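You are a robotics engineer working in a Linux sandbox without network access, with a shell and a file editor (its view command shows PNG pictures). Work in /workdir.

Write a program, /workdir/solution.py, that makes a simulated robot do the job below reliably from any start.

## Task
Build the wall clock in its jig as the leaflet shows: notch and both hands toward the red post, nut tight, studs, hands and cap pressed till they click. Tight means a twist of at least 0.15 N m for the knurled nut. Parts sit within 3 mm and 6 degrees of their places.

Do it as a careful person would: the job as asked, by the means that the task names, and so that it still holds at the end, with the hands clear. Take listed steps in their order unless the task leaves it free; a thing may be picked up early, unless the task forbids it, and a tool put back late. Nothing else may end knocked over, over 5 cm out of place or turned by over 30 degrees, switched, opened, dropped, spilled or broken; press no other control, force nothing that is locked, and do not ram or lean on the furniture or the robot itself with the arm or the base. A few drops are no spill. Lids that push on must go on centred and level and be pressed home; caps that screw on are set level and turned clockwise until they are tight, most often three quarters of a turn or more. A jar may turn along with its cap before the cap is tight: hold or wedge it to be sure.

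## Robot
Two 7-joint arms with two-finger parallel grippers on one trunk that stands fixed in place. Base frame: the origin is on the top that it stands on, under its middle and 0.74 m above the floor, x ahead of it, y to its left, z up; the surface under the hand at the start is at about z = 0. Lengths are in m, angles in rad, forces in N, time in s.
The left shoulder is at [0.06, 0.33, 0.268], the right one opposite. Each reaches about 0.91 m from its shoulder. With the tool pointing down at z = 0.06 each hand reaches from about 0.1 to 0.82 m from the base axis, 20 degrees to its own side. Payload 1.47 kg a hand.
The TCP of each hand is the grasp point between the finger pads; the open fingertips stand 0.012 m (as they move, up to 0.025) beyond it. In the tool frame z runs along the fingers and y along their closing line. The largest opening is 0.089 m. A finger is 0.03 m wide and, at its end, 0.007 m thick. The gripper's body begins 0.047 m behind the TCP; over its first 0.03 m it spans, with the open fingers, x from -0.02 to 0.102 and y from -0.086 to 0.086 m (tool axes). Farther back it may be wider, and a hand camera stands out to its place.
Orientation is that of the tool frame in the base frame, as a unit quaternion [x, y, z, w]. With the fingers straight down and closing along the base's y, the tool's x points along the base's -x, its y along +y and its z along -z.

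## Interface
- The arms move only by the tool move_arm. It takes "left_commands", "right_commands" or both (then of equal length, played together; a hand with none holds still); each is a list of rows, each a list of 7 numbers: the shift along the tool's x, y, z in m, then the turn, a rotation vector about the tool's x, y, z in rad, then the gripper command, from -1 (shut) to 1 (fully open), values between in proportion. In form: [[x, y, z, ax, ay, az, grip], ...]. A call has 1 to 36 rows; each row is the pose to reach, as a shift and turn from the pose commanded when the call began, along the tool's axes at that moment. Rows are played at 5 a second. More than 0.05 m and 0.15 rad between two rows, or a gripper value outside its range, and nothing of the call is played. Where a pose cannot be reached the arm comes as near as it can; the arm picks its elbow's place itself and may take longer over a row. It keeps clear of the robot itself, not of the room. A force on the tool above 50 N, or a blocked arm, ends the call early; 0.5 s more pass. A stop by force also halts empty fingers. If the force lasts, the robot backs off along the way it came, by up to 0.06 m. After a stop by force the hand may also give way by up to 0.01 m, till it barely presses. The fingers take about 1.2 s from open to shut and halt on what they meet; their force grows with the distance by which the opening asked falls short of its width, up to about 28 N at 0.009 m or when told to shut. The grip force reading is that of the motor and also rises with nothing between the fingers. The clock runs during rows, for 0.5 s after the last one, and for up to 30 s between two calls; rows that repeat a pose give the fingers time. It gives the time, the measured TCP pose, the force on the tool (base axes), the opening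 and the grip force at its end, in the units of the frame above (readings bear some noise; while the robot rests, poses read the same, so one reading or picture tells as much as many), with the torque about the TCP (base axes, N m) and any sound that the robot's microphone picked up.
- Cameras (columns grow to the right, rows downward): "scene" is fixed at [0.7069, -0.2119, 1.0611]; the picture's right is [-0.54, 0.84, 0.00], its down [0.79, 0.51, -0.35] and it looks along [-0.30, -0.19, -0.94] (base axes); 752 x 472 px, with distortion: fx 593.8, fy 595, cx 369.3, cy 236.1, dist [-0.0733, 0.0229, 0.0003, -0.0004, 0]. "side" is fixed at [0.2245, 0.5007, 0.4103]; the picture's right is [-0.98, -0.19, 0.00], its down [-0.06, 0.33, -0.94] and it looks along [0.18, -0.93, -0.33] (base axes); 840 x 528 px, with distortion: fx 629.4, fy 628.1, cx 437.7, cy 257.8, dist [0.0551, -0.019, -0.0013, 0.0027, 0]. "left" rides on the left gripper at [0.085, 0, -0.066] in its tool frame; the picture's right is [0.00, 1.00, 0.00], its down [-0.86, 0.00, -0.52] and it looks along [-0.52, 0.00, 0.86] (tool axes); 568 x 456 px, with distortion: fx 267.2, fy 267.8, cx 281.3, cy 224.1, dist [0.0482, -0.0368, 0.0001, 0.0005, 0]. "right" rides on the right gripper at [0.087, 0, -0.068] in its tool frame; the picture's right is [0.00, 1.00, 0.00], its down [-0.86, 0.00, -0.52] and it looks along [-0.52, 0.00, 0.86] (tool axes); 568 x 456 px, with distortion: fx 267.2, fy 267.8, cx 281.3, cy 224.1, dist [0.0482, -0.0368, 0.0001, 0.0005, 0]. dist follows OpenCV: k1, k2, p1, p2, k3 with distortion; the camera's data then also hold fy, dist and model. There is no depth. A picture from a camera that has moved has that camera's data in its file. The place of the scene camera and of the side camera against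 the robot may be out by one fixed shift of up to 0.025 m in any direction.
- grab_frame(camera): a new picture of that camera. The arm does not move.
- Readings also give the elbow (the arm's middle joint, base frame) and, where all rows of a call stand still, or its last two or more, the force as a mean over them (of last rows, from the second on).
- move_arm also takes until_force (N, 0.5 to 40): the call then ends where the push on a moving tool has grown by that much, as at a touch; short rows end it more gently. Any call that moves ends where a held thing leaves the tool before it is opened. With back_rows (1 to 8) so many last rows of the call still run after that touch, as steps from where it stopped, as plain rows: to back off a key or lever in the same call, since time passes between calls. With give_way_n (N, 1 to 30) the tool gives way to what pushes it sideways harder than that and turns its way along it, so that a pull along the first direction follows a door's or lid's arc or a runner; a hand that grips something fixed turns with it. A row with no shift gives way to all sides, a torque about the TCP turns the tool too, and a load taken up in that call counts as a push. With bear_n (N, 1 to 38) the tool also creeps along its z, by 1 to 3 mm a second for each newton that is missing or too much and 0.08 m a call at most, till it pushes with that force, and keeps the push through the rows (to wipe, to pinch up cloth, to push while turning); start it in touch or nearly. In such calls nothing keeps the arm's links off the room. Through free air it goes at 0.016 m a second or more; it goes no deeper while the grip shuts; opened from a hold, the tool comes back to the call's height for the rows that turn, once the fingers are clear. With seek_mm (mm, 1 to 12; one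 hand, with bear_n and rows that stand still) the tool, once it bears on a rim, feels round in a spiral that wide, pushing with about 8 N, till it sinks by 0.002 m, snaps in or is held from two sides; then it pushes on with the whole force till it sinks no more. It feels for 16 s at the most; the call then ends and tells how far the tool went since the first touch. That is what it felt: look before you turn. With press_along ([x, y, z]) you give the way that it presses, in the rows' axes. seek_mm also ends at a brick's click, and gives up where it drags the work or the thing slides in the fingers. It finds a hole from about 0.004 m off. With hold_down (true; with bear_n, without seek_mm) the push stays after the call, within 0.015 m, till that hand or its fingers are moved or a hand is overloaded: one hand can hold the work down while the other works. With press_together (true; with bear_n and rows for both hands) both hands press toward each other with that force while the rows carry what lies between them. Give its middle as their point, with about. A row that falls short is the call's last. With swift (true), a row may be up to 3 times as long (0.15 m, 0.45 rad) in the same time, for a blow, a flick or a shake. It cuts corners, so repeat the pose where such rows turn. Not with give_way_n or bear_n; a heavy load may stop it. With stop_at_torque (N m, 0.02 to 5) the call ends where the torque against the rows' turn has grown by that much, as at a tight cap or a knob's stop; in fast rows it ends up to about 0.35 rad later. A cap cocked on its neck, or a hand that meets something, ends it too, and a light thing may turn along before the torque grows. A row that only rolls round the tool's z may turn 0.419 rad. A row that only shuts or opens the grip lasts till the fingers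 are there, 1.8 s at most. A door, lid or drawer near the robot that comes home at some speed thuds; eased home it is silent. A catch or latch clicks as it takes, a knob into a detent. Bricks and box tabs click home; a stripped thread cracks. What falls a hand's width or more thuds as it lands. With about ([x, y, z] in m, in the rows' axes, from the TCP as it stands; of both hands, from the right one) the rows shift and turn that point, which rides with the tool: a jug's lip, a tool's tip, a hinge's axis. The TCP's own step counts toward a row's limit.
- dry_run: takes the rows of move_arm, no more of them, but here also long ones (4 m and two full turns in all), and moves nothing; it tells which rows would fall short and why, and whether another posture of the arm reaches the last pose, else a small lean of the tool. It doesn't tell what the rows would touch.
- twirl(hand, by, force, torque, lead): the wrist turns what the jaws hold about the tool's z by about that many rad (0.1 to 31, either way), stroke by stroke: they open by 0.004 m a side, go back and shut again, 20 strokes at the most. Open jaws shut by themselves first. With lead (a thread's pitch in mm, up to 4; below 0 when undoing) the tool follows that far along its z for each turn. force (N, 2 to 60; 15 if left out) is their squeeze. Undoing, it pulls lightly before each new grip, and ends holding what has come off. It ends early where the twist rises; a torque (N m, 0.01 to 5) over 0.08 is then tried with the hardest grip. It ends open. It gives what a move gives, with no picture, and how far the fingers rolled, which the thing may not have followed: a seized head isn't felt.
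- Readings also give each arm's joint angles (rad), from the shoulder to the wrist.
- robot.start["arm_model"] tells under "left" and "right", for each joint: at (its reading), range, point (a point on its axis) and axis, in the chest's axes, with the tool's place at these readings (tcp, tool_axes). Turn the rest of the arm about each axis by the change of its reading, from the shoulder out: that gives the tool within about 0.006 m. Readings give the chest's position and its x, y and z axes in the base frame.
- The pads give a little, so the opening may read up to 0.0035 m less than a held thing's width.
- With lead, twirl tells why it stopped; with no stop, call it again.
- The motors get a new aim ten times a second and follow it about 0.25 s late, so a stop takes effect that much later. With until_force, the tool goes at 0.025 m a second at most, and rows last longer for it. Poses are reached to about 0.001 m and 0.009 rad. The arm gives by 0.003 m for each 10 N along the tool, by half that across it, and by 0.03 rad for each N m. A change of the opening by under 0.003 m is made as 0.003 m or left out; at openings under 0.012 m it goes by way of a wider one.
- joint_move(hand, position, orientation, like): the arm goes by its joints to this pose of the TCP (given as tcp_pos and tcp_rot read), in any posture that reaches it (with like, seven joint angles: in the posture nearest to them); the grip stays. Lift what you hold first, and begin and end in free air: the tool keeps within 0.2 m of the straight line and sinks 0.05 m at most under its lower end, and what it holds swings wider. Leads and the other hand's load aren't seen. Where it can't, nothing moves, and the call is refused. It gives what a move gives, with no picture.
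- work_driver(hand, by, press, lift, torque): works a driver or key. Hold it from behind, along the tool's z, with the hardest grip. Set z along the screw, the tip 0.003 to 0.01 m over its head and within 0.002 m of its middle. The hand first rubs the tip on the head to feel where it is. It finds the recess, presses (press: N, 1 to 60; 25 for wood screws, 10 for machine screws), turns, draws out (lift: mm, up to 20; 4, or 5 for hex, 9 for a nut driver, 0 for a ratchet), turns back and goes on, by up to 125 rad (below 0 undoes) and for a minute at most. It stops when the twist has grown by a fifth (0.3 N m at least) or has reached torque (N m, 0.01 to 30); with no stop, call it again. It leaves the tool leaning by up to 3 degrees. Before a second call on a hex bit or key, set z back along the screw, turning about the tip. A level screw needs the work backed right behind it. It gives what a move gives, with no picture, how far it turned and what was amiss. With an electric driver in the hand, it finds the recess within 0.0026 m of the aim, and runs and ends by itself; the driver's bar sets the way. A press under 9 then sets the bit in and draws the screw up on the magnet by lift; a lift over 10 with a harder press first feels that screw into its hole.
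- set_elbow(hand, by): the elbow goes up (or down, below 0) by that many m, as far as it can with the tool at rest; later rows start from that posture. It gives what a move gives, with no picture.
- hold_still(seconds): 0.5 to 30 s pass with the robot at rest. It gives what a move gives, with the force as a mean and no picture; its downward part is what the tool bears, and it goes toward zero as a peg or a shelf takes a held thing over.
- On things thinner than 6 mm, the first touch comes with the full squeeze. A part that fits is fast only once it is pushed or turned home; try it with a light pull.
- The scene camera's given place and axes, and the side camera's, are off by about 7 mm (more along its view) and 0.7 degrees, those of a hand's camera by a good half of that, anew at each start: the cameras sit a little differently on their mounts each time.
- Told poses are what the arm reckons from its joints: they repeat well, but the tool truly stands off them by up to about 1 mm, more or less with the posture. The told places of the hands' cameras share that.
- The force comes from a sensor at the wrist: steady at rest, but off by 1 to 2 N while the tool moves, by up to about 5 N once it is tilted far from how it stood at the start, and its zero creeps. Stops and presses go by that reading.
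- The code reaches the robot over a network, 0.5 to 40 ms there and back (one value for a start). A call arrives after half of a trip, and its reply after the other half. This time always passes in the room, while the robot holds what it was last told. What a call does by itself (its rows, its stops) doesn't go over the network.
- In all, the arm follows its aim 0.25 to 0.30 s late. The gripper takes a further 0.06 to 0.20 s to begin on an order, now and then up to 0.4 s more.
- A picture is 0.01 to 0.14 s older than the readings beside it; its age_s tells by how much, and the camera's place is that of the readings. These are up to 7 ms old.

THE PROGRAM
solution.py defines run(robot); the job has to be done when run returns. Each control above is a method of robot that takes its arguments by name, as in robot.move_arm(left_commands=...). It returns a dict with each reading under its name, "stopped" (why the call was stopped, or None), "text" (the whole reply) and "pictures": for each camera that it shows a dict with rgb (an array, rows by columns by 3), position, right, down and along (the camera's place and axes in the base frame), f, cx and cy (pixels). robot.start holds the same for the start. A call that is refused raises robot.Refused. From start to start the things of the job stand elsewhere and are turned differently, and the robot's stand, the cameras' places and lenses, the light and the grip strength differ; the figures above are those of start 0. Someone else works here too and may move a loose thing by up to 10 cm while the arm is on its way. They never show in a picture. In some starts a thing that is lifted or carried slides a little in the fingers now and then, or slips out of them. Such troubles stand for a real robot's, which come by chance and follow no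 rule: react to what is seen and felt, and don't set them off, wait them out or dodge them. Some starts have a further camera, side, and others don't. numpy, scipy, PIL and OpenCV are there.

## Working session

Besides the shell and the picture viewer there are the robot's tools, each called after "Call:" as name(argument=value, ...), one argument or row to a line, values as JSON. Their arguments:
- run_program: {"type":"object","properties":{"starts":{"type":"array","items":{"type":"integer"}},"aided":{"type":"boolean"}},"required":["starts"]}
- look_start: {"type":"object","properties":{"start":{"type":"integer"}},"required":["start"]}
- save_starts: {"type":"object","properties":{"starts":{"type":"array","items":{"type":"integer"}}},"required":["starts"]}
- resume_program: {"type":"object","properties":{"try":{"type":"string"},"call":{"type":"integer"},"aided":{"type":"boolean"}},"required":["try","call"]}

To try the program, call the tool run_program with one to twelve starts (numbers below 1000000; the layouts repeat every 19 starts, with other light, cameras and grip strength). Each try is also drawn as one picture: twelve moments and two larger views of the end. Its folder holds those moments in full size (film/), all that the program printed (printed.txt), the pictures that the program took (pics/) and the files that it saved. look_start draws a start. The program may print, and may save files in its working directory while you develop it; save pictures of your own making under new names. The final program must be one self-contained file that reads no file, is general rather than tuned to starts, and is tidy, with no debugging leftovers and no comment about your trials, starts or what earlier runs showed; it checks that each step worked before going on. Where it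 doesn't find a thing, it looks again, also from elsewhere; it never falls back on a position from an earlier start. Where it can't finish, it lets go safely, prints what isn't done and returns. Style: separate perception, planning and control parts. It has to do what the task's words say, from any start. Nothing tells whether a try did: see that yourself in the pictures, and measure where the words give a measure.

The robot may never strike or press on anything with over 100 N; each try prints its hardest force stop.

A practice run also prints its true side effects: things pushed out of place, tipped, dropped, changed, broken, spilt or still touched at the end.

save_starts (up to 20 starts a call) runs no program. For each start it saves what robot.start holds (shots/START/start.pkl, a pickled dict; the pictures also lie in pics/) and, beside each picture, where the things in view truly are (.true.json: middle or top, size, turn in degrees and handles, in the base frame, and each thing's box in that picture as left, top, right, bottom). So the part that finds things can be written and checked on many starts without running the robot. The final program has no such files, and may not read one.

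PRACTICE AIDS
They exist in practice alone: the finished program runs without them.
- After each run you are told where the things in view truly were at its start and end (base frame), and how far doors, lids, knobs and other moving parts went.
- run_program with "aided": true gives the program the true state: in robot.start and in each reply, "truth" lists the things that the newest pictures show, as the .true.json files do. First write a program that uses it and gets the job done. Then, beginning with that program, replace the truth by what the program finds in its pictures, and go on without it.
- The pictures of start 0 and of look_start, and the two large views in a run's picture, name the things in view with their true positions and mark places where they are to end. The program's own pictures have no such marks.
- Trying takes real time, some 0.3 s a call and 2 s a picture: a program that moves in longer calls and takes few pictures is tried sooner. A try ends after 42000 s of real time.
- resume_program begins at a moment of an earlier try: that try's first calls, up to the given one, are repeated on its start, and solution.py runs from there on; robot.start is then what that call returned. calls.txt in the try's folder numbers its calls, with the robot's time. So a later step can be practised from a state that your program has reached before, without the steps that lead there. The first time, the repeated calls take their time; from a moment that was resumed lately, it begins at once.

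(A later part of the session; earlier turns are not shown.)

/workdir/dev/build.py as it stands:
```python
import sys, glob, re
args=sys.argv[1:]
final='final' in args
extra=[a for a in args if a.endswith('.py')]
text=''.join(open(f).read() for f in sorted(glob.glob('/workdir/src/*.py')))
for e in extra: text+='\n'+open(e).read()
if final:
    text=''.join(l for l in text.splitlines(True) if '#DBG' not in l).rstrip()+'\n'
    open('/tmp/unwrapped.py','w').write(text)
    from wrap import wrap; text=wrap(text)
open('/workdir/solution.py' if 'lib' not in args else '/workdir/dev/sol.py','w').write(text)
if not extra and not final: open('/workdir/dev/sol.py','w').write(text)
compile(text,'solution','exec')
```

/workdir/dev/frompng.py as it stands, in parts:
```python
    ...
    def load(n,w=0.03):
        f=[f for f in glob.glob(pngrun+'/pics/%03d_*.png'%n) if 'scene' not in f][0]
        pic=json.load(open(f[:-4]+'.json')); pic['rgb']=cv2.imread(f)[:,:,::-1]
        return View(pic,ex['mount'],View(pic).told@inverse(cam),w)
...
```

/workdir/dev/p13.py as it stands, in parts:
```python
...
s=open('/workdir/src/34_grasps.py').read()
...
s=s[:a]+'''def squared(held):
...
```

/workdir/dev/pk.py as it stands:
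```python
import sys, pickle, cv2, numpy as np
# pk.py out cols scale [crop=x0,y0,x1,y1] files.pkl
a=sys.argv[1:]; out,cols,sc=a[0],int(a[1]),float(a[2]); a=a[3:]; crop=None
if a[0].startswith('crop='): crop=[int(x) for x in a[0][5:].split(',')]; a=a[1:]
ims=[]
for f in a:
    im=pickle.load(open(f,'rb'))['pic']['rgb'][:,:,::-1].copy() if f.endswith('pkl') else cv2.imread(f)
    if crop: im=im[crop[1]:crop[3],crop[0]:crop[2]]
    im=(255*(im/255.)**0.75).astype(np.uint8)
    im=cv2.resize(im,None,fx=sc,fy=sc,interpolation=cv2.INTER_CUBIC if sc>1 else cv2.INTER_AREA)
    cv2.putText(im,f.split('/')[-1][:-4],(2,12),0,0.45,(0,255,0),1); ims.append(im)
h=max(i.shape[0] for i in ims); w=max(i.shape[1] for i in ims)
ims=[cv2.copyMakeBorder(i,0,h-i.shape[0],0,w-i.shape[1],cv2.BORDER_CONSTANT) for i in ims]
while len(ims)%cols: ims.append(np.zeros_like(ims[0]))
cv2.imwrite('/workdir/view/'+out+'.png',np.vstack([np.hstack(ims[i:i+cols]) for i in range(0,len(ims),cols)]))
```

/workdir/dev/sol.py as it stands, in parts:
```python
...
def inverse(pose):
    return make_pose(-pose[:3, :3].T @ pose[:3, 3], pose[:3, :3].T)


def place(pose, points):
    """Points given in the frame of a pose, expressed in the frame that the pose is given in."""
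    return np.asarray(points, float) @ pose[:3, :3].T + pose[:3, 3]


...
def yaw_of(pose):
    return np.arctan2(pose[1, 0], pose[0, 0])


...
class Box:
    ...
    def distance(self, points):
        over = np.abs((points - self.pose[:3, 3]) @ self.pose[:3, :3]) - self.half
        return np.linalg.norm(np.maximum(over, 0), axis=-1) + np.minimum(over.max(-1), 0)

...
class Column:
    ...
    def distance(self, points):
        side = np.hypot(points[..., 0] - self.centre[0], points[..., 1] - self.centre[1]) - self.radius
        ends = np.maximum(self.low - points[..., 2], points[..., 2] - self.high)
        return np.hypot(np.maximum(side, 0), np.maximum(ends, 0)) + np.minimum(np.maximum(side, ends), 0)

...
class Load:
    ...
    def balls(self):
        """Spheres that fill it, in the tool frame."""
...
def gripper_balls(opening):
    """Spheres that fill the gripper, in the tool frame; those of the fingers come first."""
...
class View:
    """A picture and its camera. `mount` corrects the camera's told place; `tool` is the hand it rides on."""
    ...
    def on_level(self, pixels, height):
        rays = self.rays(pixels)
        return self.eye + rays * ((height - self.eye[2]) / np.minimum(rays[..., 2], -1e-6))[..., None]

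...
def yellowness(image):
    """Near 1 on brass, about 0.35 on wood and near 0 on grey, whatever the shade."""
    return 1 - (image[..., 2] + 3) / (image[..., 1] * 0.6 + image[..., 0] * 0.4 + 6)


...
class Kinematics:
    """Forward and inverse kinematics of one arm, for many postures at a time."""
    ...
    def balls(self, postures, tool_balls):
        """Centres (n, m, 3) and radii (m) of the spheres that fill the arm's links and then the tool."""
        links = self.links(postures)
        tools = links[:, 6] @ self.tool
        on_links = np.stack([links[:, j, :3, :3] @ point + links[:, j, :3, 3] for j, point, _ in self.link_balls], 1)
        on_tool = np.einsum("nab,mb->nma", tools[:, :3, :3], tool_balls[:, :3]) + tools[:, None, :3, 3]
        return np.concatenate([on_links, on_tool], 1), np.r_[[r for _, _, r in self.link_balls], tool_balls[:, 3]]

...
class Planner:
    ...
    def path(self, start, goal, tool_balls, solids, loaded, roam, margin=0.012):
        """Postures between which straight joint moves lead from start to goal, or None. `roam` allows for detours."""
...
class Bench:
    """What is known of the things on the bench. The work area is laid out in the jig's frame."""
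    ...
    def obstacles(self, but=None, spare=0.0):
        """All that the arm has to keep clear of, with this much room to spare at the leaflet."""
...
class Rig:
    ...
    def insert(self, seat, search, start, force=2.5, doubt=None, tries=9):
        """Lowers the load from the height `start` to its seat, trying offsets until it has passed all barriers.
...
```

```bash
cd /workdir && python3 dev/build.py lib; ls shots | head -30 | tr '\n' ' '; cat > dev/t85.py <<'EOF'
import sys, glob, pickle, numpy as np
sys.path.insert(0,'dev')
import sol; from sol import *
sol.log=lambda *a:None
np.set_printoptions(precision=3,suppress=True)
d=pickle.load(open('runs/059_start248/0006_calibrate.pkl','rb')); e=pickle.load(open('runs/059_start248/0007_end.pkl','rb'))
print(d['jig'][:3,3],np.degrees(yaw_of(d['jig'])),e['jig'][:3,3],np.degrees(yaw_of(e['jig'])),d['q'])
st=pickle.load(open('shots/1/start.pkl','rb')); k=Kinematics(st,'right'); b=Bench(e['jig'])
c,r=k.balls(d['q'],gripper_balls(.03)); S=b.obstacles()
g=np.array([s.distance(c[0])-r for s in S]); print(g.min(1), g.argmin(1), len(r)); i,j=np.unravel_index(g.argmin(),g.shape); print(S[i], c[0][j], place(inverse(e['jig']),c[0][j]), r[j])
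EOF
python3 dev/t85.py
```

```text
0 1 10 1007 11 12 13 14 15 16 17 18 19 2 3 32 4 5 6 7 8 9 [ 0.49  -0.401  0.   ] -137.00000000000003 [ 0.497 -0.402  0.   ] -138.5 [-0.264  0.017  0.164  1.892 -0.101  1.367  2.548]
[0.216 0.191 0.226 0.215 0.171 0.106 0.728 0.435 0.513 0.229 0.182 0.178 0.135 0.183 0.179 0.179 0.185 0.184 0.015 0.166] [ 0  0  0  0  5  3  0 15 74 43 43 43 43 20 43 15 48 20  0  0] 110
Box(pose=array([[-0.637,  0.663, -0.395,  0.281],
       [-0.563, -0.749, -0.349, -0.593],
       [-0.527,  0.   ,  0.85 ,  0.085],
       [ 0.   ,  0.   ,  0.   ,  1.   ]]), half=array([0.102, 0.365, 0.161])) [ 0.082 -0.248  0.268] [ 0.209 -0.39   0.268] 0.052
```

```bash
cd /workdir && awk '/STEP 12/,0' runs/059_start258/log.txt | cut -c1-190 | head -90
```

```text
[571 976 1628] STEP 12 hour stud 4
[571 976 1629] no path False
[571 976 1629] no path False
[571 976 1629] no path False
[571 976 1629] no path False
[572 980 1632]     joint_move  p [489.8 164.8 177.4]  F [ 1.5 -0.7  1. ] w 88.7 
[573 982 1634]     joint_move  p [210.8  27.4 118.4]  F [ 0.3 -0.2  0.1] w 88.7 
[574 983 1634]     joint_move  p [ 91.5  88.2 113.7]  F [0.4 0.3 0.3] w 88.7 
[575 985 1636]     joint_move  p [ 13.2 120.   86. ]  F [-0.2 -0.3  0.2] w 88.7 
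[576 986 1636]     hold_still {'seconds': 0.5} p [ 13.2 120.   86. ]  F [-0.3 -0.3  0.3] w 88.7 
[577 986 1637] no path False
[578 988 1638]     joint_move  p [ 12.4 144.5  86.3]  F [-0.3 -0.4  0.3] w 88.7 
[579 989 1639]     hold_still {'seconds': 0.5} p [ 12.5 144.5  86.3]  F [-0.4 -0.4  0.3] w 88.7 
[580 989 1641] inspect stud 2 [-15.55   0.6    5.65] [-0.6447  0.764  -0.0274] 0.8937792728970269
[581 992 1643]     hold_still {'seconds': 0.5} p [ 12.5 144.5  86.3]  F [-0.3 -0.4  0.4] w 88.7 
[582 992 1644] no path False
[582 992 1644] NO WAY 1 1
[582 992 1644] missing ['stud']
[583 993 1645]     hold_still {'seconds': 0.5} p [ 12.5 144.5  86.3]  F [-0.4 -0.4  0.4] w 88.7 
[584 993 1645] no path False
[584 993 1645] no path False
[584 993 1646] no path False
[584 993 1646] no path False
[584 993 1646] NO WAY 8 8
[584 993 1646] missing ['stud']
[585 995 1647]     hold_still {'seconds': 0.5} p [ 12.5 144.5  86.3]  F [-0.4 -0.4  0.4] w 88.7 
[586 995 1648] no path False
[586 995 1648] no path False
[586 995 1648] no path False
[586 995 1648] no path False
[586 995 1648] NO WAY 4 4
[586 995 1648] missing ['stud']
[587 997 1650]     hold_still {'seconds': 0.5} p [ 12.5 144.5  86.3]  F [-0.3 -0.5  0.4] w 88.7 
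[588 997 1652] no path False
[588 997 1652] no path False
[588 997 1652] no path False
[588 997 1652] no path False
[588 997 1652] NO WAY 8 8
[588 997 1652] no path False
[588 997 1652] no path False
[588 997 1652] no path False
[588 997 1652] no path False
[588 997 1652] NO WAY 8 8
[588 997 1652] no path False
[588 997 1652] no path False
[588 997 1653] no path False
[588 997 1653] no path False
[588 997 1653] NO WAY 8 8
[588 997 1653] no path False
[588 997 1653] no path False
[588 997 1653] no path False
[588 997 1653] no path False
[588 997 1653] NO WAY 8 8
[588 997 1653] no path False
[588 997 1653] no path False
[588 997 1653] no path False
[588 997 1653] no path False
[588 997 1653] NO WAY 8 8
[588 997 1654] no path False
[588 997 1654] no path False
[588 997 1654] no path False
[588 997 1654] no path False
[588 997 1654] NO WAY 8 8
[588 997 1654] no path False
[588 997 1654] no path False
[588 997 1654] no path False
[588 997 1654] no path False
[588 997 1654] NO WAY 8 8
[588 997 1654] no path False
[588 997 1655] no path False
[588 997 1655] no path False
[588 997 1655] no path False
[588 997 1655] NO WAY 8 8
[588 997 1655] no path False
[588 997 1655] no path False
[588 997 1655] no path False
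[588 997 1655] no path False
[588 997 1655] NO WAY 8 8
[588 997 1655] no path False
[588 997 1655] no path False
[588 997 1655] no path False
[588 997 1655] no path False
[588 997 1655] NO WAY 8 8
[588 997 1656] missing ['stud']
[589 1004 1660]     hold_still {'seconds': 0.5} p [ 12.5 144.4  86.3]  F [-0.3 -0.4  0.4] w 88.7 
[590 1004 1661] no path False
[590 1004 1661] no path False
[590 1004 1661] no path False
[590 1004 1661] no path False
[590 1004 1661] NO WAY 8 8
```

```bash
cd /workdir && awk '/STEP 1 /,/STEP 12/' runs/059_start258/log.txt | grep -E "STEP|found|inspect|RAISED|DROPPED|LINK|POSTURE|relocate" | cut -c1-150 | head -70; grep -E "found|missing" runs/059_start258/log.txt | head -12 | cut -c1-140; awk '/STEP 12/,0' runs/059_start258/log.txt | grep -v "no path\|NO WAY\|missing\|hold_still" | cut -c1-150 | tail -22; python3 dev/pk.py s1 2 1 runs/059_start258/0577*.pkl runs/059_start258/0580*.pkl
```

```text
[47 65 102] STEP 1 making room
[53 87 147] STEP 2 measuring the shaft
[59 95 155] STEP 3 the hanger
[61 102 164] POSTURE differs 0.5118144616463473 [-0.394 -0.005  0.4    2.731  0.648  1.473 -2.873]
[115 170 251] STEP 4 the rubber washer
[133 190 273] refused Refused: it found no way there; nothing moved
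[135 192 275] refused Refused: it found no way there; nothing moved
[152 214 305] STEP 5 the clock face
[182 261 355] STEP 6 the brass washer
[200 282 378] refused Refused: it found no way there; nothing moved
[219 307 413] STEP 7 putting the nut on
[226 315 420] inspect nut 2 [-0.24 -0.05  0.6 ] [-0.0173  0.0036  0.9998] 0.05501297613673291
[234 325 427] relocate [-0.29  0.22 -0.89] [-0.2505 -0.4261 -0.0028] 0.03991653314724798
[249 350 453] STEP 8 tightening the nut
[276 552 803] STEP 9 hour stud 1
[285 565 815] inspect stud 2 [0.03 0.2  0.18] [-0.1334 -0.9908 -0.0234] 0.02088065363042962
[293 576 826] relocate [-0.48 -0.26 -0.75] [ 0.5423 -0.0459 -1.1452] 0.4853411156949614
[293 576 826] RAISED the stud has moved
[303 590 839] inspect stud 2 [-0.21  0.14  0.11] [-0.9878  0.1477 -0.0492] 0.04119981296430075
[311 602 848] relocate [ 0.8   0.39 -0.74] [-0.0347 -0.0731  0.4772] 0.028541460234665344
[376 708 1114] STEP 10 hour stud 2
[383 715 1122] inspect stud 2 [-0.08  0.07 -0.2 ] [-0.9949  0.0899 -0.0457] 0.05817316355652508
[391 726 1130] relocate [ 0.62  0.1  -0.54] [ 0.0396  0.1635 -0.5408] 0.019049943276447538
[462 826 1370] STEP 11 hour stud 3
[469 834 1378] inspect stud 2 [-0.4   0.16  0.91] [ 0.8437 -0.5357 -0.0344] 0.03494240312209394
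[477 848 1391] relocate [-0.14  0.25 -0.66] [-0.0374 -0.1067  0.7425] 0.053187356250175455
[496 872 1415] inspect stud 2 [-2.25 -1.83 -0.33] [ 0.4957 -0.868  -0.0294] 0.0494686389304919
[504 881 1422] relocate [-0.47  0.51 -0.21] [-0.2798 -0.1998  1.1821] 0.023267160277111835
[571 976 1628] STEP 12 hour stud 4
[47 65 76] found nut [567.03 333.13   5.02] [0.0081 0.0066 0.9999] 0.036264190336879665
[47 65 80] found stud [317.42  63.2    6.92] [-0.9934  0.1113 -0.0274] 0.02133498241495849
[47 65 87] found stud [381.49 212.2    6.46] [-0.9914  0.1231 -0.0444] 0.041887247025483076
[47 65 93] found stud [484.72 202.46   6.04] [ 0.8598 -0.5088 -0.0441] 0.029178334234746417
[47 65 98] found stud [ 35.78 132.65   6.99] [-0.1284 -0.9913 -0.0292] 0.016075235880269913
[47 65 102] found cap [288.98 479.49   5.81] [ 0. -0.  1.] 0.00516129032258064
[47 65 102] missing []
[133 190 273] refused Refused: it found no way there; nothing moved
[135 192 275] refused Refused: it found no way there; nothing moved
[200 282 378] refused Refused: it found no way there; nothing moved
[582 992 1644] missing ['stud']
[584 993 1646] missing ['stud']
[813 1375 2074]     joint_move  p [-89.6 220.2 162.1]  F [ 0.4 -0.5  0.2] w 29.9 
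[815 1376 2075] survey 0.14405762304921968 0.8559423769507803 0.14405762304921968
[820 1382 2082]     joint_move  p [-203.2   51.2  216.1]  F [-0.6  0.1  0.2] w 29.9 
[822 1383 2083] survey 0.37117903930131 0.62882096069869 0.37117903930131
[823 1385 2084]     joint_move  p [-160.9   93.8  215.9]  F [-0.5  0.   0.2] w 29.9 
[825 1386 2085] survey 0.13973799126637554 0.5938864628820961 0.14410480349344978
[825 1386 2086] RAISED a stud was not found
[825 1386 2086] TROUBLE a stud was not found 
[832 1408 2116]     joint_move  p [-89.3 220.4 162.1]  F [ 0.4 -0.5  0.4] w 29.9 
[834 1409 2117] survey 0.1452581032412965 0.8547418967587035 0.1452581032412965
[839 1415 2124]     joint_move  p [-203.4   51.6  215.6]  F [-0.5  0.2  0.1] w 29.9 
[841 1416 2125] survey 0.37117903930131 0.62882096069869 0.37117903930131
[842 1417 2126]     joint_move  p [-161.    94.   215.6]  F [-0.5 -0.2  0.1] w 29.9 
[844 1418 2127] survey 0.13973799126637554 0.5938864628820961 0.14410480349344978
[844 1418 2128] RAISED a stud was not found
[844 1418 2128] TROUBLE a stud was not found 
[845 1419 2128]     move_arm  p [-160.7   94.4  226.9]  F [-0.6 -0.1 -0.1] w 29.9 
[845 1419 2128] NOT DONE hour stud 4: a stud was not found
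[845 1419 2128] NOT DONE the hour hand
[845 1419 2128] NOT DONE the minute hand
[845 1419 2128] NOT DONE the cap
[845 1419 2128] END
```

View /workdir/view/s1.png

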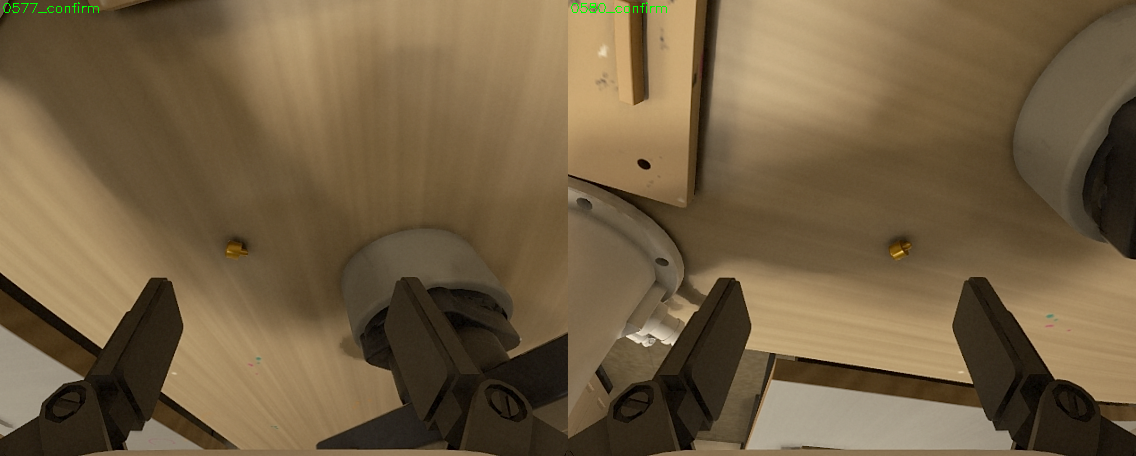

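```bash
cd /workdir && awk '/STEP 12/,0' runs/059_start258/log.txt | grep -v "no path\|NO WAY\|missing\|hold_still" | cut -c1-110 | sed -n 8,40p; cat > dev/t86.py <<'EOF'
import sys, glob, pickle, numpy as np
sys.path.insert(0,'dev')
import sol; from sol import *
np.set_printoptions(precision=3,suppress=True)
for f in sorted(glob.glob('runs/059_start258/05[7-9]*.pkl')+glob.glob('runs/059_start258/06[0-2]*.pkl')):
    d=pickle.load(open(f,'rb')); v=View(d['pic'],d['mount'],d['tool'],d['w'])
    y=cv2.GaussianBlur((yellowness(v.image)*(v.image[...,0]>40)).astype(np.float32),(0,0),3); r,c=np.unravel_index(y.argmax(),y.shape)
    print(f[-20:],d['tool'][:3,3],(c,r),round(y.max(),2),v.on_level([c,r],.006))
EOF
python3 dev/t86.py; sed -n 75,215p src/47_scout.py
```

```text
[593 1013 1672]     joint_move  p [258.3 227.1 124.1]  F [-0.3 -0.2  0.1] w 88.7 
[594 1015 1673]     joint_move  p [215.3 525.5 162.7]  F [ 0.9 -0.5  0.3] w 88.7 
[596 1016 1674] survey 0.23529411764705882 0.7647058823529411 0.23529411764705882
[597 1018 1675]     joint_move  p [507.9 526.9 209.9]  F [ 1.4 -0.9  1.3] w 88.7 
[598 1020 1677]     joint_move  p [570.6 304.7 208.5]  F [ 1.2 -0.8  1.1] w 88.7 
[599 1022 1678]     joint_move  p [274.   61.8 163. ]  F [-0.2 -0.3  0.8] w 88.7 
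[599 1022 1678] POSTURE differs 0.49878423548231904 [ 0.476 -0.007  0.508  2.222 -0.133  1.344 -0.255]
[601 1023 1679] survey 0.236734693877551 0.539015606242497 0.43337334933973587
[602 1025 1681]     joint_move  p [508.1 201.6 150.2]  F [ 0.1 -0.4  0.5] w 88.7 
[603 1027 1682]     joint_move  p [608.6 487.7 162. ]  F [ 0.4 -1.   0.6] w 88.7 
[605 1028 1683] survey 0.21296518607442977 0.3289315726290516 0.6362545018007203
[606 1030 1685]     joint_move  p [652.6 231.5 245.6] OFF [-0.42 -1.96 -0.73] 0.002 F [ 1.6 -0.7  0.9] w 88.7 
[607 1032 1686]     joint_move  p [446.5  18.1 240.6]  F [ 0.4 -0.2  0.1] w 88.7 
[608 1034 1687]     joint_move  p [205.5  85.9 202.7]  F [-0.7 -0.1  0.3] w 88.7 
[609 1035 1687]     joint_move  p [205.3  85.7 162.7]  F [-0.8 -0.1 -0.1] w 88.7 
[611 1036 1689] survey 0.15942376950780313 0.21368547418967587 0.6410564225690276
[612 1038 1690]     joint_move  p [530.1 155.1 235. ]  F [ 1.3 -0.3  0.7] w 88.7 
[613 1040 1691]     joint_move  p [508.7 565.7 219.9]  F [ 1.3 -0.9  1.1] w 88.7 
[614 1042 1693]     joint_move  p [317.5 627.7 162.2]  F [ 0.8 -0.1  0.1] w 88.7 
[616 1043 1694] survey 0.11404561824729892 0.17406962785114047 0.49459783913565425
[617 1046 1695]     joint_move  p [556.2 651.8 209.9]  F [ 0.5 -0.4  0.1] w 88.7 
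[618 1048 1696]     joint_move  p [725.2 527.7 162.1]  F [ 0.1 -0.3  0.1] w 88.7 
[620 1048 1698] survey 0.09387755102040816 0.12965186074429771 0.41536614645858344
[621 1051 1699]     joint_move  p [568.2 456.2 206.9]  F [-0.3 -0.2 -0.2] w 88.7 
[622 1053 1701]     joint_move  p [323.5 373.8 161.8]  F [-0.9 -0.2 -0.1] w 88.7 
[624 1054 1702] survey 0.07322929171668668 0.10444177671068428 0.3205282112845138
[625 1057 1704]     joint_move  p [499.3 416.3 199.8]  F [-1.  -0.1 -0.2] w 88.7 
[626 1058 1705]     joint_move  p [631.5 421.3 162.7]  F [-0.7 -0.3  0.4] w 88.7 
[628 1059 1706] survey 0.04753901560624249 0.08523409363745499 0.2689075630252101
[629 1062 1708]     joint_move  p [444.4 127.  212.2]  F [-0.7 -0.1  0.1] w 88.7 
[630 1064 1710]     joint_move  p [141.4  98.2 162.8]  F [-1.  -0.2  0. ] w 88.7 
[632 1066 1711] survey 0.04513805522208884 0.058823529411764705 0.24849939975990396
[633 1070 1713]     joint_move  p [165.2 -34.4 162.5]  F [ 0.8 -0.8  0.4] w 88.7 
/0571_mount_stud.pkl [0.415 0.353 0.12 ] (np.int64(236), np.int64(292)) 0.9 [0.413 0.452 0.006]
258/0577_confirm.pkl [0.013 0.12  0.086] (np.int64(234), np.int64(251)) 0.87 [-0.038  0.13   0.006]
258/0580_confirm.pkl [0.013 0.144 0.086] (np.int64(327), np.int64(250)) 0.85 [-0.037  0.133  0.006]
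t258/0582_survey.pkl [0.013 0.144 0.086] (np.int64(327), np.int64(249)) 0.86 [-0.036  0.133  0.006]
t258/0584_survey.pkl [0.013 0.144 0.086] (np.int64(327), np.int64(250)) 0.85 [-0.037  0.133  0.006]
t258/0586_survey.pkl [0.013 0.144 0.086] (np.int64(327), np.int64(250)) 0.86 [-0.037  0.133  0.006]
t258/0588_survey.pkl [0.013 0.144 0.086] (np.int64(327), np.int64(249)) 0.86 [-0.036  0.133  0.006]
t258/0590_survey.pkl [0.013 0.144 0.086] (np.int64(327), np.int64(250)) 0.85 [-0.037  0.133  0.006]
t258/0592_survey.pkl [0.013 0.144 0.086] (np.int64(328), np.int64(249)) 0.86 [-0.036  0.133  0.006]
t258/0596_survey.pkl [0.216 0.525 0.163] (np.int64(510), np.int64(342)) 0.87 [1.259 1.06  0.006]
t258/0601_survey.pkl [0.275 0.062 0.163] (np.int64(116), np.int64(309)) 0.84 [0.497 0.647 0.006]
t258/0605_survey.pkl [0.609 0.487 0.162] (np.int64(329), np.int64(285)) 0.79 [0.8   0.809 0.006]
t258/0611_survey.pkl [0.205 0.086 0.162] (np.int64(155), np.int64(35)) 0.85 [0.177 0.165 0.006]
t258/0616_survey.pkl [0.317 0.627 0.162] (np.int64(481), np.int64(337)) 0.89 [1.241 1.039 0.006]
t258/0620_survey.pkl [0.725 0.528 0.162] (np.int64(0), np.int64(266)) 0.71 [0.371 0.134 0.006]
t258/0624_survey.pkl [0.324 0.374 0.162] (np.int64(412), np.int64(0)) 0.93 [0.412 0.364 0.006]
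t258/0628_survey.pkl [0.631 0.421 0.163] (np.int64(350), np.int64(288)) 0.83 [0.234 0.387 0.006]
            if sweep == 0 and not self.adopt_calibration(*calibrate(views, bench.jig, (4, 0))):
                views = [view.remounted(self.rig.mount) for view in views]
            if bench.leaflet is None:
                leaflet, support = find_leaflet(views, bench.jig, jig_solids(bench.jig))
                log('leaflet', mm(place(inverse(bench.jig), leaflet[:3, 3])), support)  #DBG
                bench.leaflet = leaflet if support > 0.3 else None
            if bench.board is None:
                self.enter_board(views)
            if bench.face is None:
                self.enter_face(views)
            if bench.board is not None and bench.face is not None:
                self.enter_items(views, bench.surface(0.002))
                if not self.missing or sweep > 0:
                    return
        raise Trouble("the parts board or the clock face was not found")

    def enter_board(self, views, low=Bench.AREA_LOW, high=Bench.AREA_HIGH):
        bench = self.bench
        board, support = find_board(views, bench.jig, low, high, jig_solids(bench.jig), bench.waiting or BOARD_PARTS, bench.board)
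        log('board', mm(place(inverse(bench.jig), board[:3, 3])), np.degrees(yaw_of(inverse(bench.jig) @ board)), support)  #DBG
        if support > 0.45:
            bench.place_board(board)

    def enter_face(self, views):
        bench = self.bench
        face, support = find_face(views, bench.jig, Bench.AREA_LOW, Bench.AREA_HIGH, jig_solids(bench.jig))
        log('face', mm(place(inverse(bench.jig), face[:3, 3])), np.degrees(yaw_of(inverse(bench.jig) @ face)), support)  #DBG
        if support > 0.55:
            bench.face = face
            bench.stand = face[:2, 3] if bench.stand is None else bench.stand

    def enter_items(self, views, grid):
        items = find_items(views, grid, self.rig.screens(), self.missing, self.bench.loose)
        for item in items:
            self.bench.loose.append(item)
            self.missing.remove(item.body)
        log('missing', [body.name for body in self.missing])  #DBG
        return items

    def enter_part(self, views, grid, part):
        """Looks closely where the views may show a flat part; if it stands on its rim, it is tipped over."""
        bench = self.bench
        solids = self.rig.screens(bench.board) + [item.ball for item in bench.loose]
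        for guess in match_part(views, grid, solids, part)[:3]:
            middle = place(guess, part.middle)
            views = self.rig.look_twice(middle, 0.17, (1.25, 1.05))
            corner = place(inverse(bench.jig), middle)[:2] - 0.06
            closer = match_part(views, bench.surface(0.001, corner, corner + 0.12, middle[2] < POST_TOP), solids, part)
            if len(views) < 2 or not closer:
                continue
            pose, support = locate_part(views, closer[0], self.rig.screens(), part)
            in_sight = np.mean([view.sees(place(pose, part.corners), self.rig.screens()) for view in views])
            log('stray', part.name, mm(place(inverse(bench.jig), pose[:3, 3])), pose[:3, 2], support, in_sight, mm(bench.gap_under(part, pose)))  #DBG
            _tell(self.rig, part, pose)  #DBG
            if support > 0.6 and in_sight > 0.5 and abs(bench.gap_under(part, pose)) < 0.004:
                bench.waiting[part] = bench.resting(part, pose)
                return
            if part in (RUBBER, HOUR, MINUTE):
                pose, overlap = locate_standing(views, closer[0], part)
                if overlap > 0.7:
                    self.rig.topple(part, pose)
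                    return

    def look_for(self, thing, near=None):
        """Searches for a loose or a flat part, first round the point where it was last seen and then everywhere."""
        areas = [(Bench.AREA_LOW, Bench.AREA_HIGH, sweep) for sweep in range(3)] + [(*strip, 0) for strip in Bench.OUTSKIRTS]
        if near is not None:
            middle = place(inverse(self.bench.jig), near)[:2]
            areas = [(middle - 0.135, middle + 0.135, sweep) for sweep in range(3)] + areas
        count = self.missing.count(thing)
        for low, high, sweep in areas:
            views, grid = self.survey((), low, high, sweep), self.bench.surface(0.002, low, high, sweep == 2)
            if isinstance(thing, Body):
                for item in self.enter_items(views, grid):
                    self.confirm(item)
            else:
                self.enter_part(views, grid, thing)
            if self.missing.count(thing) < count or thing in self.bench.waiting:
                return
        raise Trouble(f"a {thing.name} was not found")

    def track(self, part):
        """Finds a flat part that is not where it was: the whole board may have been moved, or the part alone."""
        bench = self.bench
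        last, middle = bench.waiting[part][:3, 3], place(inverse(bench.jig), bench.board[:3, 3])[:2]
        self.enter_board(self.survey((), middle - 0.19, middle + 0.19), middle - 0.12, middle + 0.12)
        if np.linalg.norm(bench.waiting[part][:3, 3] - last) < 0.003:
            del bench.waiting[part]
            self.look_for(part, last)

    def confirm(self, item):
        """Measures a loose part from close by and tells whether it is there; if not, it counts as missing."""
        views = self.rig.look_twice(item.centre, 0.15, (1.1, 1.35, 0.8))
        if not views:
            return True
        level, solids = self.bench.level_under(item), self.rig.screens() + self.bench.neighbours(item)
        pose, mismatch = locate_body(views, item.body, item.centre, level, solids, item.pose)
        if item.body is CAP_BODY and abs(pose[2, 2]) < 0.7:  # its hole shows only from the end
            azimuths = np.arctan2(pose[1, 2], pose[0, 2]) + np.add.outer((0, np.pi), (0, -0.3, 0.3)).ravel()
            views += filter(None, [self.rig.look_at(item.centre, 0.15, azimuths, (0.8,))])
            pose, mismatch = locate_cap(views, item.centre, level, solids)
        log('inspect', item.body.name, len(views), mm(place(pose, item.body.middle) - item.centre), pose[:3, 2], mismatch)  #DBG
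        _tell(self.rig, item.body, pose)  #DBG
        if mismatch < MISMATCH_LIMIT:
            item.pose = pose
        else:
            self.bench.loose.remove(item)
            self.missing.append(item.body)
        return mismatch < MISMATCH_LIMIT

    def measure_face(self):
        """Measures the face on its stand from close by; if it is not where it was, searches for it."""
        bench = self.bench
        for sweep in range(3):
            views = self.rig.look_twice(bench.face[:3, 3] + 0.006 * Z, 0.21, (1.3, 1.1))
            solids = self.rig.screens(bench.face)
            disc, _ = best_fit(views, disc_outline(), [bench.face], (0.01, 0.01, 0.001, 1e-6, 1e-6, 1e-6), solids)
            face, support = fit_face(views, turn_to_notch(views, disc, solids), solids)
            log('face', mm(place(inverse(bench.jig), face[:3, 3])), np.degrees(turn_of(inverse(bench.jig) @ face)), support)  #DBG
            _tell(self.rig, 'face', face)  #DBG
            if support > 0.6:
                bench.face = flat_pose(*face[:2, 3], yaw_of(face), face[2, 3])
                return
            self.enter_face(self.survey(sweep=sweep))
        raise Trouble("the clock face was not found on its stand")

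    def measure_dial(self, views):
        """Measures the face in the jig and tells the share of its edges that was found."""
        bench = self.bench
        guess = shifted(bench.face_seat, FACE_THICKNESS * Z) if bench.dial is None else bench.dial
        load = [Ball(self.rig.load_pose[:3, 3], 0.013)] if self.rig.load else []
        solids = bench.fittings + jig_solids(bench.jig)[3:5] + load
        dial, support = fit_face(views, guess, solids, (0.002, 0.002, 0.002, 0.005, 0.005, 0.01), 4)
        log('dial', mm(place(inverse(bench.jig), dial[:3, 3])), np.degrees(turn_of(inverse(bench.jig) @ dial)), support)  #DBG
        return dial, support

    def sight_shaft(self, stack):
        """Measures the shaft, on which the parts stand as high as `stack`, and gives the views that it took."""
        bench = self.bench
        views = self.rig.look_twice(bench.shaft[:3, 3] + (SHAFT_TIP + 0.003) * Z, 0.135, (1.0, 1.2, 0.85))
        if stack < SHAFT_TIP - 0.008:
```

```bash
cd /workdir && wc -l src/*.py && awk '/STEP 14/,0' runs/059_start254/log.txt | cut -c1-220 | head -120
```

```text
   174 src/00_head.py
   207 src/10_models.py
   344 src/20_perception.py
   202 src/22_silhouettes.py
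   325 src/24_search.py
   224 src/30_planning.py
   195 src/32_bench.py
   261 src/34_grasps.py
   187 src/40_control.py
   293 src/45_rig.py
   282 src/47_scout.py
   657 src/50_job.py
    45 src/60_debug.py
  3396 total
[935 1468 2410] STEP 14 the minute hand
[936 1470 2411]     move_arm  p [401.8 322.9 177.1]  F [ 0.6  0.2 -1.3] w 25.9 
[936 1470 2411] sighting ways 6
[937 1473 2413]     joint_move  p [324.8 141.5 103.4]  F [ 0.6  0.  -1.1] w 25.9 
[939 1474 2413]     hold_still {'seconds': 0.5} p [324.9 141.5 103.3]  F [ 0.7  0.1 -1.1] w 25.9 
[941 1476 2415]     move_arm {'until_force': 6} p [289.5 106.8  73.1]  F [ 0.7  0.  -1.1] w 25.9 
[942 1478 2416]     hold_still {'seconds': 0.5} p [289.3 106.9  73. ]  F [ 0.6  0.1 -1.1] w 25.9 
[943 1478 2416] part minute hand [-0.28  0.11  1.5 ] 0.1664476641674563 0.9482758620689655 lean 0.0 cost 4.02966826573703e-08 0.04179625769586824
[944 1479 2417]     move_arm  p [289.3 107.   63.4]  F [ 0.5  0.1 -1.1] w 25.9 
[945 1481 2418]     move_arm {'until_force': 4} p [289.5 106.4  48.3]  F [ 0.6 -0.1 -1.3] w 25.9 
[945 1481 2418]   take: touched False short 0.22
[946 1482 2419]     move_arm  p [289.5 106.5  48.2]  F [ 0.7 -0.1 -1.3] w 14.1 
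[947 1483 2420]     hold_still {'seconds': 0.5} p [289.5 106.5  48.2]  F [ 0.7 -0.1 -1.4] w 14.1 
[947 1483 2420]   held [-0.17  0.25 24.7 ] 14.1
[948 1484 2421]     move_arm  p [289.  106.9  83.5]  F [ 0.8  0.  -1.6] w 14.1 
[949 1485 2422]     move_arm  p [288.8 107.4  95.4]  F [ 0.6 -0.1 -1.3] w 14.1 
[950 1487 2423]     joint_move  p [411.9 260.4 138.9] OFF [31.3  53.77 12.69] 0.370 F [-0.1 -1.1 -1. ] w 0.0 stopped (left hand): the held thing left the tool; the commanded pose is now the measured one
[951 1489 2424]     hold_still {'seconds': 1.5} p [410.3 257.2 137.2] OFF [2.27 2.74 1.73] 0.013 F [ 0.7  0.  -1.1] w 0.0 
[951 1489 2424] RAISED the minute hand slipped out of the fingers
[951 1489 2424] TROUBLE the minute hand slipped out of the fingers 
[952 1489 2425]     move_arm  p [410.1 256.8 155.8]  F [ 0.7 -0.1 -1.2] w 0.0 
[952 1489 2425] DROPPED minute hand at [ 33.17 -57.66 112.5 ]
[953 1492 2426]     hold_still {'seconds': 2} p [410.2 257.  155.9]  F [ 0.6 -0.1 -1.2] w 0.0 
[954 1493 2427]     move_arm  p [410.2 257.  155.9]  F [ 0.7  0.1 -1.2] w 30.1 
[954 1493 2427] NO WAY 0 0
[954 1493 2427] NO WAY 0 0
[954 1493 2427] NO WAY 0 0
[955 1494 2428]     hold_still {'seconds': 0.5} p [410.2 257.  155.9]  F [ 0.6  0.  -1.2] w 30.1 
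[957 1495 2429]     joint_move  p [398.6 270.6 215.5]  F [ 0.5 -0.1 -1.5] w 30.1 
[958 1496 2430]     hold_still {'seconds': 0.5} p [398.8 270.4 215.7]  F [ 0.6 -0.3 -1.4] w 30.1 
[959 1496 2430] survey 0.831858407079646 0.168141592920354 0.831858407079646
[960 1498 2431]     joint_move  p [421.8 270.3 216. ]  F [ 0.6 -0.2 -1.2] w 30.1 
[961 1499 2432]     hold_still {'seconds': 0.5} p [421.7 270.3 215.9]  F [ 0.6 -0.2 -1.2] w 30.1 
[962 1499 2432] survey 0.36460176991150445 0.09734513274336283 0.168141592920354
[963 1503 2434]     joint_move  p [387.  249.9 215.7]  F [ 0.5 -0.1 -1.1] w 30.1 
[964 1504 2435]     hold_still {'seconds': 0.5} p [386.9 249.9 215.6]  F [ 0.5 -0.2 -1.1] w 30.1 
[965 1504 2435] survey 0.08849557522123894 0.061946902654867256 0.07079646017699115
[966 1508 2437]     joint_move  p [426.1 257.1 216.3]  F [ 0.5 -0.4 -1. ] w 30.1 
[967 1509 2438]     hold_still {'seconds': 0.5} p [425.9 257.2 216.1]  F [ 0.4 -0.3 -1. ] w 30.1 
[968 1509 2438] survey 0.028318584070796463 0.061946902654867256 0.0
[968 1509 2438] match [0.69 0.19 0.18]
[969 1511 2440]     joint_move  p [429.5 208.9 110.7]  F [ 0.6 -0.3 -1. ] w 30.1 
[970 1512 2440]     hold_still {'seconds': 0.5} p [429.5 209.1 111. ]  F [ 0.5 -0.3 -1.1] w 30.1 
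[972 1514 2442]     joint_move  p [403.6 225.4 110.9]  F [ 0.7 -0.4 -1.2] w 30.1 
[973 1515 2442]     hold_still {'seconds': 0.5} p [403.5 225.1 110.9]  F [ 0.7 -0.4 -1.2] w 30.1 
[974 1515 2443] match [0.79 0.75 0.39 0.17 0.17]
[974 1515 2443] fits [0.69, 0.73]
[974 1515 2443] stray minute hand [ 44.73 -92.87   9.81] [-0.116  -0.2975 -0.9476] 0.7272727272727273 1.0 0.96
[974 1515 2444] RAISED the arm found no way to the minute hand
[974 1515 2444] TROUBLE the arm found no way to the minute hand 
[975 1517 2445]     move_arm  p [403.7 224.9 156. ]  F [ 0.9 -0.4 -1.2] w 30.1 
[976 1519 2447]     hold_still {'seconds': 0.5} p [403.7 224.9 155.6]  F [ 0.5 -0.1 -1.3] w 30.1 
[978 1521 2449]     joint_move  p [276.2  62.1 216.1]  F [ 0.7 -0.2 -1.1] w 30.1 
[979 1522 2449]     hold_still {'seconds': 0.5} p [276.5  62.4 215.8]  F [ 0.7 -0.2 -1.2] w 30.1 
[980 1522 2450] survey 0.29314420803782504 0.706855791962175 0.29314420803782504
[981 1525 2451]     joint_move  p [440.5 218.9 221.1]  F [ 0.7 -0.3 -1.1] w 30.1 
[982 1526 2452]     joint_move  p [485.  472.7 215.8]  F [ 0.8 -0.5 -1.2] w 30.1 
[982 1526 2452] POSTURE differs 0.285730905352463 [-0.093  0.042 -0.283  2.011  0.117  1.222 -2.517]
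[983 1527 2452]     hold_still {'seconds': 0.5} p [484.9 472.  215.7]  F [ 0.6 -0.1 -1.2] w 30.1 
[984 1527 2453] survey 0.2789598108747045 0.42789598108747046 0.5721040189125296
[985 1532 2456]     joint_move  p [564.2 535.2 215.8]  F [ 0.5 -0.3 -1.1] w 30.1 
[986 1533 2456]     hold_still {'seconds': 0.5} p [564.3 535.1 215.9]  F [ 0.5 -0.4 -1.2] w 30.1 
[987 1533 2457] survey 0.183451536643026 0.30969267139479906 0.5271867612293144
[988 1535 2458]     joint_move  p [412.6 185.4 247.5]  F [ 0.7 -0.2 -1.2] w 30.1 
[989 1537 2459]     joint_move  p [156.6 127.4 215.6]  F [ 0.8 -0.7 -0.9] w 30.1 
[990 1538 2459]     hold_still {'seconds': 0.5} p [157.1 127.2 215.8]  F [ 0.9 -0.3 -1.3] w 30.1 
[991 1538 2460] survey 0.17328605200945627 0.1950354609929078 0.49527186761229314
[992 1541 2462]     joint_move  p [295.7 193.2 219.7]  F [ 0.7 -0.3 -1.1] w 30.1 
[993 1544 2463]     joint_move  p [383.6 371.2 215.5]  F [ 0.6 -0.2 -1.1] w 30.1 
[994 1546 2464]     hold_still {'seconds': 0.5} p [383.5 371.  215.5]  F [ 0.5 -0.3 -1.1] w 30.1 
[995 1546 2464] survey 0.12009456264775413 0.13356973995271867 0.4101654846335697
[996 1549 2466]     joint_move  p [354.9 122.3 216.3]  F [ 0.8 -0.2 -1.4] w 30.1 
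[997 1552 2468]     joint_move  p [140.4 -59.1 215.1]  F [ 0.6 -0.4 -1.3] w 30.1 
[998 1553 2469]     hold_still {'seconds': 0.5} p [140.7 -59.1 215.3]  F [ 0.6 -0.3 -1.2] w 30.1 
[999 1553 2469] survey 0.09621749408983452 0.08983451536643026 0.32269503546099293
[1000 1556 2470]     joint_move  p [369.4 -21.3 221.8]  F [ 0.7 -0.2 -1.3] w 30.1 
[1001 1557 2471]     joint_move  p [568.2 160.1 222. ]  F [ 0.6 -0.2 -1.3] w 30.1 
[1002 1558 2472]     joint_move  p [648.2 451.2 216.2]  F [ 0.4  0.  -1.1] w 30.1 
[1003 1559 2472]     hold_still {'seconds': 0.5} p [648.2 449.8 215.5]  F [ 0.6 -0.2 -1.2] w 30.1 
[1004 1559 2473] survey 0.07304964539007092 0.057919621749408984 0.25177304964539005
[1005 1562 2475]     joint_move  p [494.8 119.3 287.4]  F [ 0.6 -0.2 -1.3] w 30.1 
[1006 1564 2476]     joint_move  p [211.1  10.5 320.6]  F [ 0.8 -0.2 -0.8] w 30.1 
[1007 1566 2477]     joint_move  p [ -6.7 110.9 315.7]  F [ 0.7 -0.2 -1.1] w 30.1 
[1008 1568 2477]     joint_move  p [ -6.3 110.1 215.4]  F [ 0.7 -0.3 -1.1] w 30.1 
[1009 1568 2478]     hold_still {'seconds': 0.5} p [ -6.2 110.1 215.5]  F [ 0.7 -0.3 -1.2] w 30.1 
[1010 1568 2478] survey 0.05177304964539007 0.026004728132387706 0.23404255319148937
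[1011 1570 2479]     joint_move  p [171.7 128.9 216.1]  F [ 0.5 -0.6 -1.1] w 30.1 
[1012 1572 2480]     joint_move  p [282.3 269.8 215.8]  F [ 0.7 -0.3 -1.2] w 30.1 
[1013 1573 2481]     hold_still {'seconds': 0.5} p [282.3 269.5 215.9]  F [ 0.6 -0.3 -1.1] w 30.1 
[1014 1573 2481] survey 0.032860520094562654 0.022458628841607566 0.16430260047281323
[1015 1576 2483]     joint_move  p [439.  370.4 248.4]  F [ 0.7 -0.3 -1.2] w 30.1 
[1016 1577 2484]     joint_move  p [552.3 554.7 216.1]  F [ 0.8 -0.4 -1.3] w 30.1 
[1017 1578 2484]     hold_still {'seconds': 0.5} p [552.2 554.3 215.9]  F [ 0.9 -0.3 -1.4] w 30.1 
[1018 1578 2485] survey 0.028605200945626477 0.009456264775413711 0.13829787234042554
[1018 1578 2486] match [0.31 0.21 0.2 ]
[1019 1581 2487]     joint_move  p [507.8 350.7 165.2] OFF [-0.23  1.56 -0.35] 0.002 F [ 0.6  0.1 -1.1] w 30.1 
[1020 1582 2488]     joint_move  p [388.3 217.8 110.8]  F [ 0.9 -0.4 -1.4] w 30.1 
[1021 1583 2488]     hold_still {'seconds': 0.5} p [388.2 217.9 110.6]  F [ 0.9 -0.3 -1.3] w 30.1 
[1023 1585 2490]     joint_move  p [372.8 193.8 110.4]  F [ 0.7 -0.1 -1.4] w 30.1 
[1024 1586 2490]     hold_still {'seconds': 0.5} p [372.8 193.8 110.4]  F [ 0.6 -0.2 -1.4] w 30.1 
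[1025 1586 2491] match [0.78 0.41 0.29 0.18 0.18]
[1025 1586 2491] fits [0.56, 0.81]
[1025 1586 2491] stray minute hand [ 45.32 -92.99  10.34] [-0.1392 -0.3004 -0.9436] 0.814935064935065 1.0 1.45
[1025 1586 2492] RAISED the arm found no way to the minute hand
[1025 1586 2492] TROUBLE the arm found no way to the minute hand 
[1026 1588 2493]     move_arm  p [372.6 193.9 155.9]  F [ 0.7 -0.3 -1.2] w 30.1 
[1027 1590 2495]     hold_still {'seconds': 0.5} p [372.6 193.9 155.6]  F [ 0.7 -0.3 -1.3] w 30.1 
[1029 1595 2498]     joint_move  p [276.1  61.9 215.8]  F [ 0.9 -0.2 -1.5] w 30.1 
[1030 1596 2499]     hold_still {'seconds': 0.5} p [276.2  62.  215.9]  F [ 0.9  0.  -1.4] w 30.1 
[1031 1596 2499] survey 0.29314420803782504 0.706855791962175 0.29314420803782504
[1032 1597 2500]     joint_move  p [440.5 219.9 220.2]  F [ 0.9 -0.2 -1.4] w 30.1 
[1033 1599 2501]     joint_move  p [486.2 470.9 215.6] OFF [ 1.4  -1.74  0.26] 0.002 F [ 0.8 -0.2 -1.2] w 30.1 
[1033 1599 2501] POSTURE differs 0.325730905352463 [-0.052  0.044 -0.323  2.009  0.124  1.222 -2.52 ]
[1034 1600 2502]     hold_still {'seconds': 0.5} p [486.1 471.8 215.6]  F [ 0.6 -0.1 -1.5] w 30.1 
[1035 1600 2502] survey 0.2777777777777778 0.42907801418439717 0.5709219858156028
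[1036 1606 2505]     joint_move  p [564.6 534.9 216.1]  F [ 0.7 -0.3 -1.2] w 30.1 
[1037 1606 2505]     hold_still {'seconds': 0.5} p [564.5 534.8 216.1]  F [ 0.8 -0.3 -1.2] w 30.1 
[1038 1606 2506] survey 0.18534278959810874 0.30851063829787234 0.5295508274231678
[1039 1609 2507]     joint_move  p [412.8 185.9 248.1]  F [ 0.8 -0.3 -1.3] w 30.1 
[1040 1611 2508]     joint_move  p [157.7 127.8 215.7]  F [ 1.   0.  -1.3] w 30.1 
```

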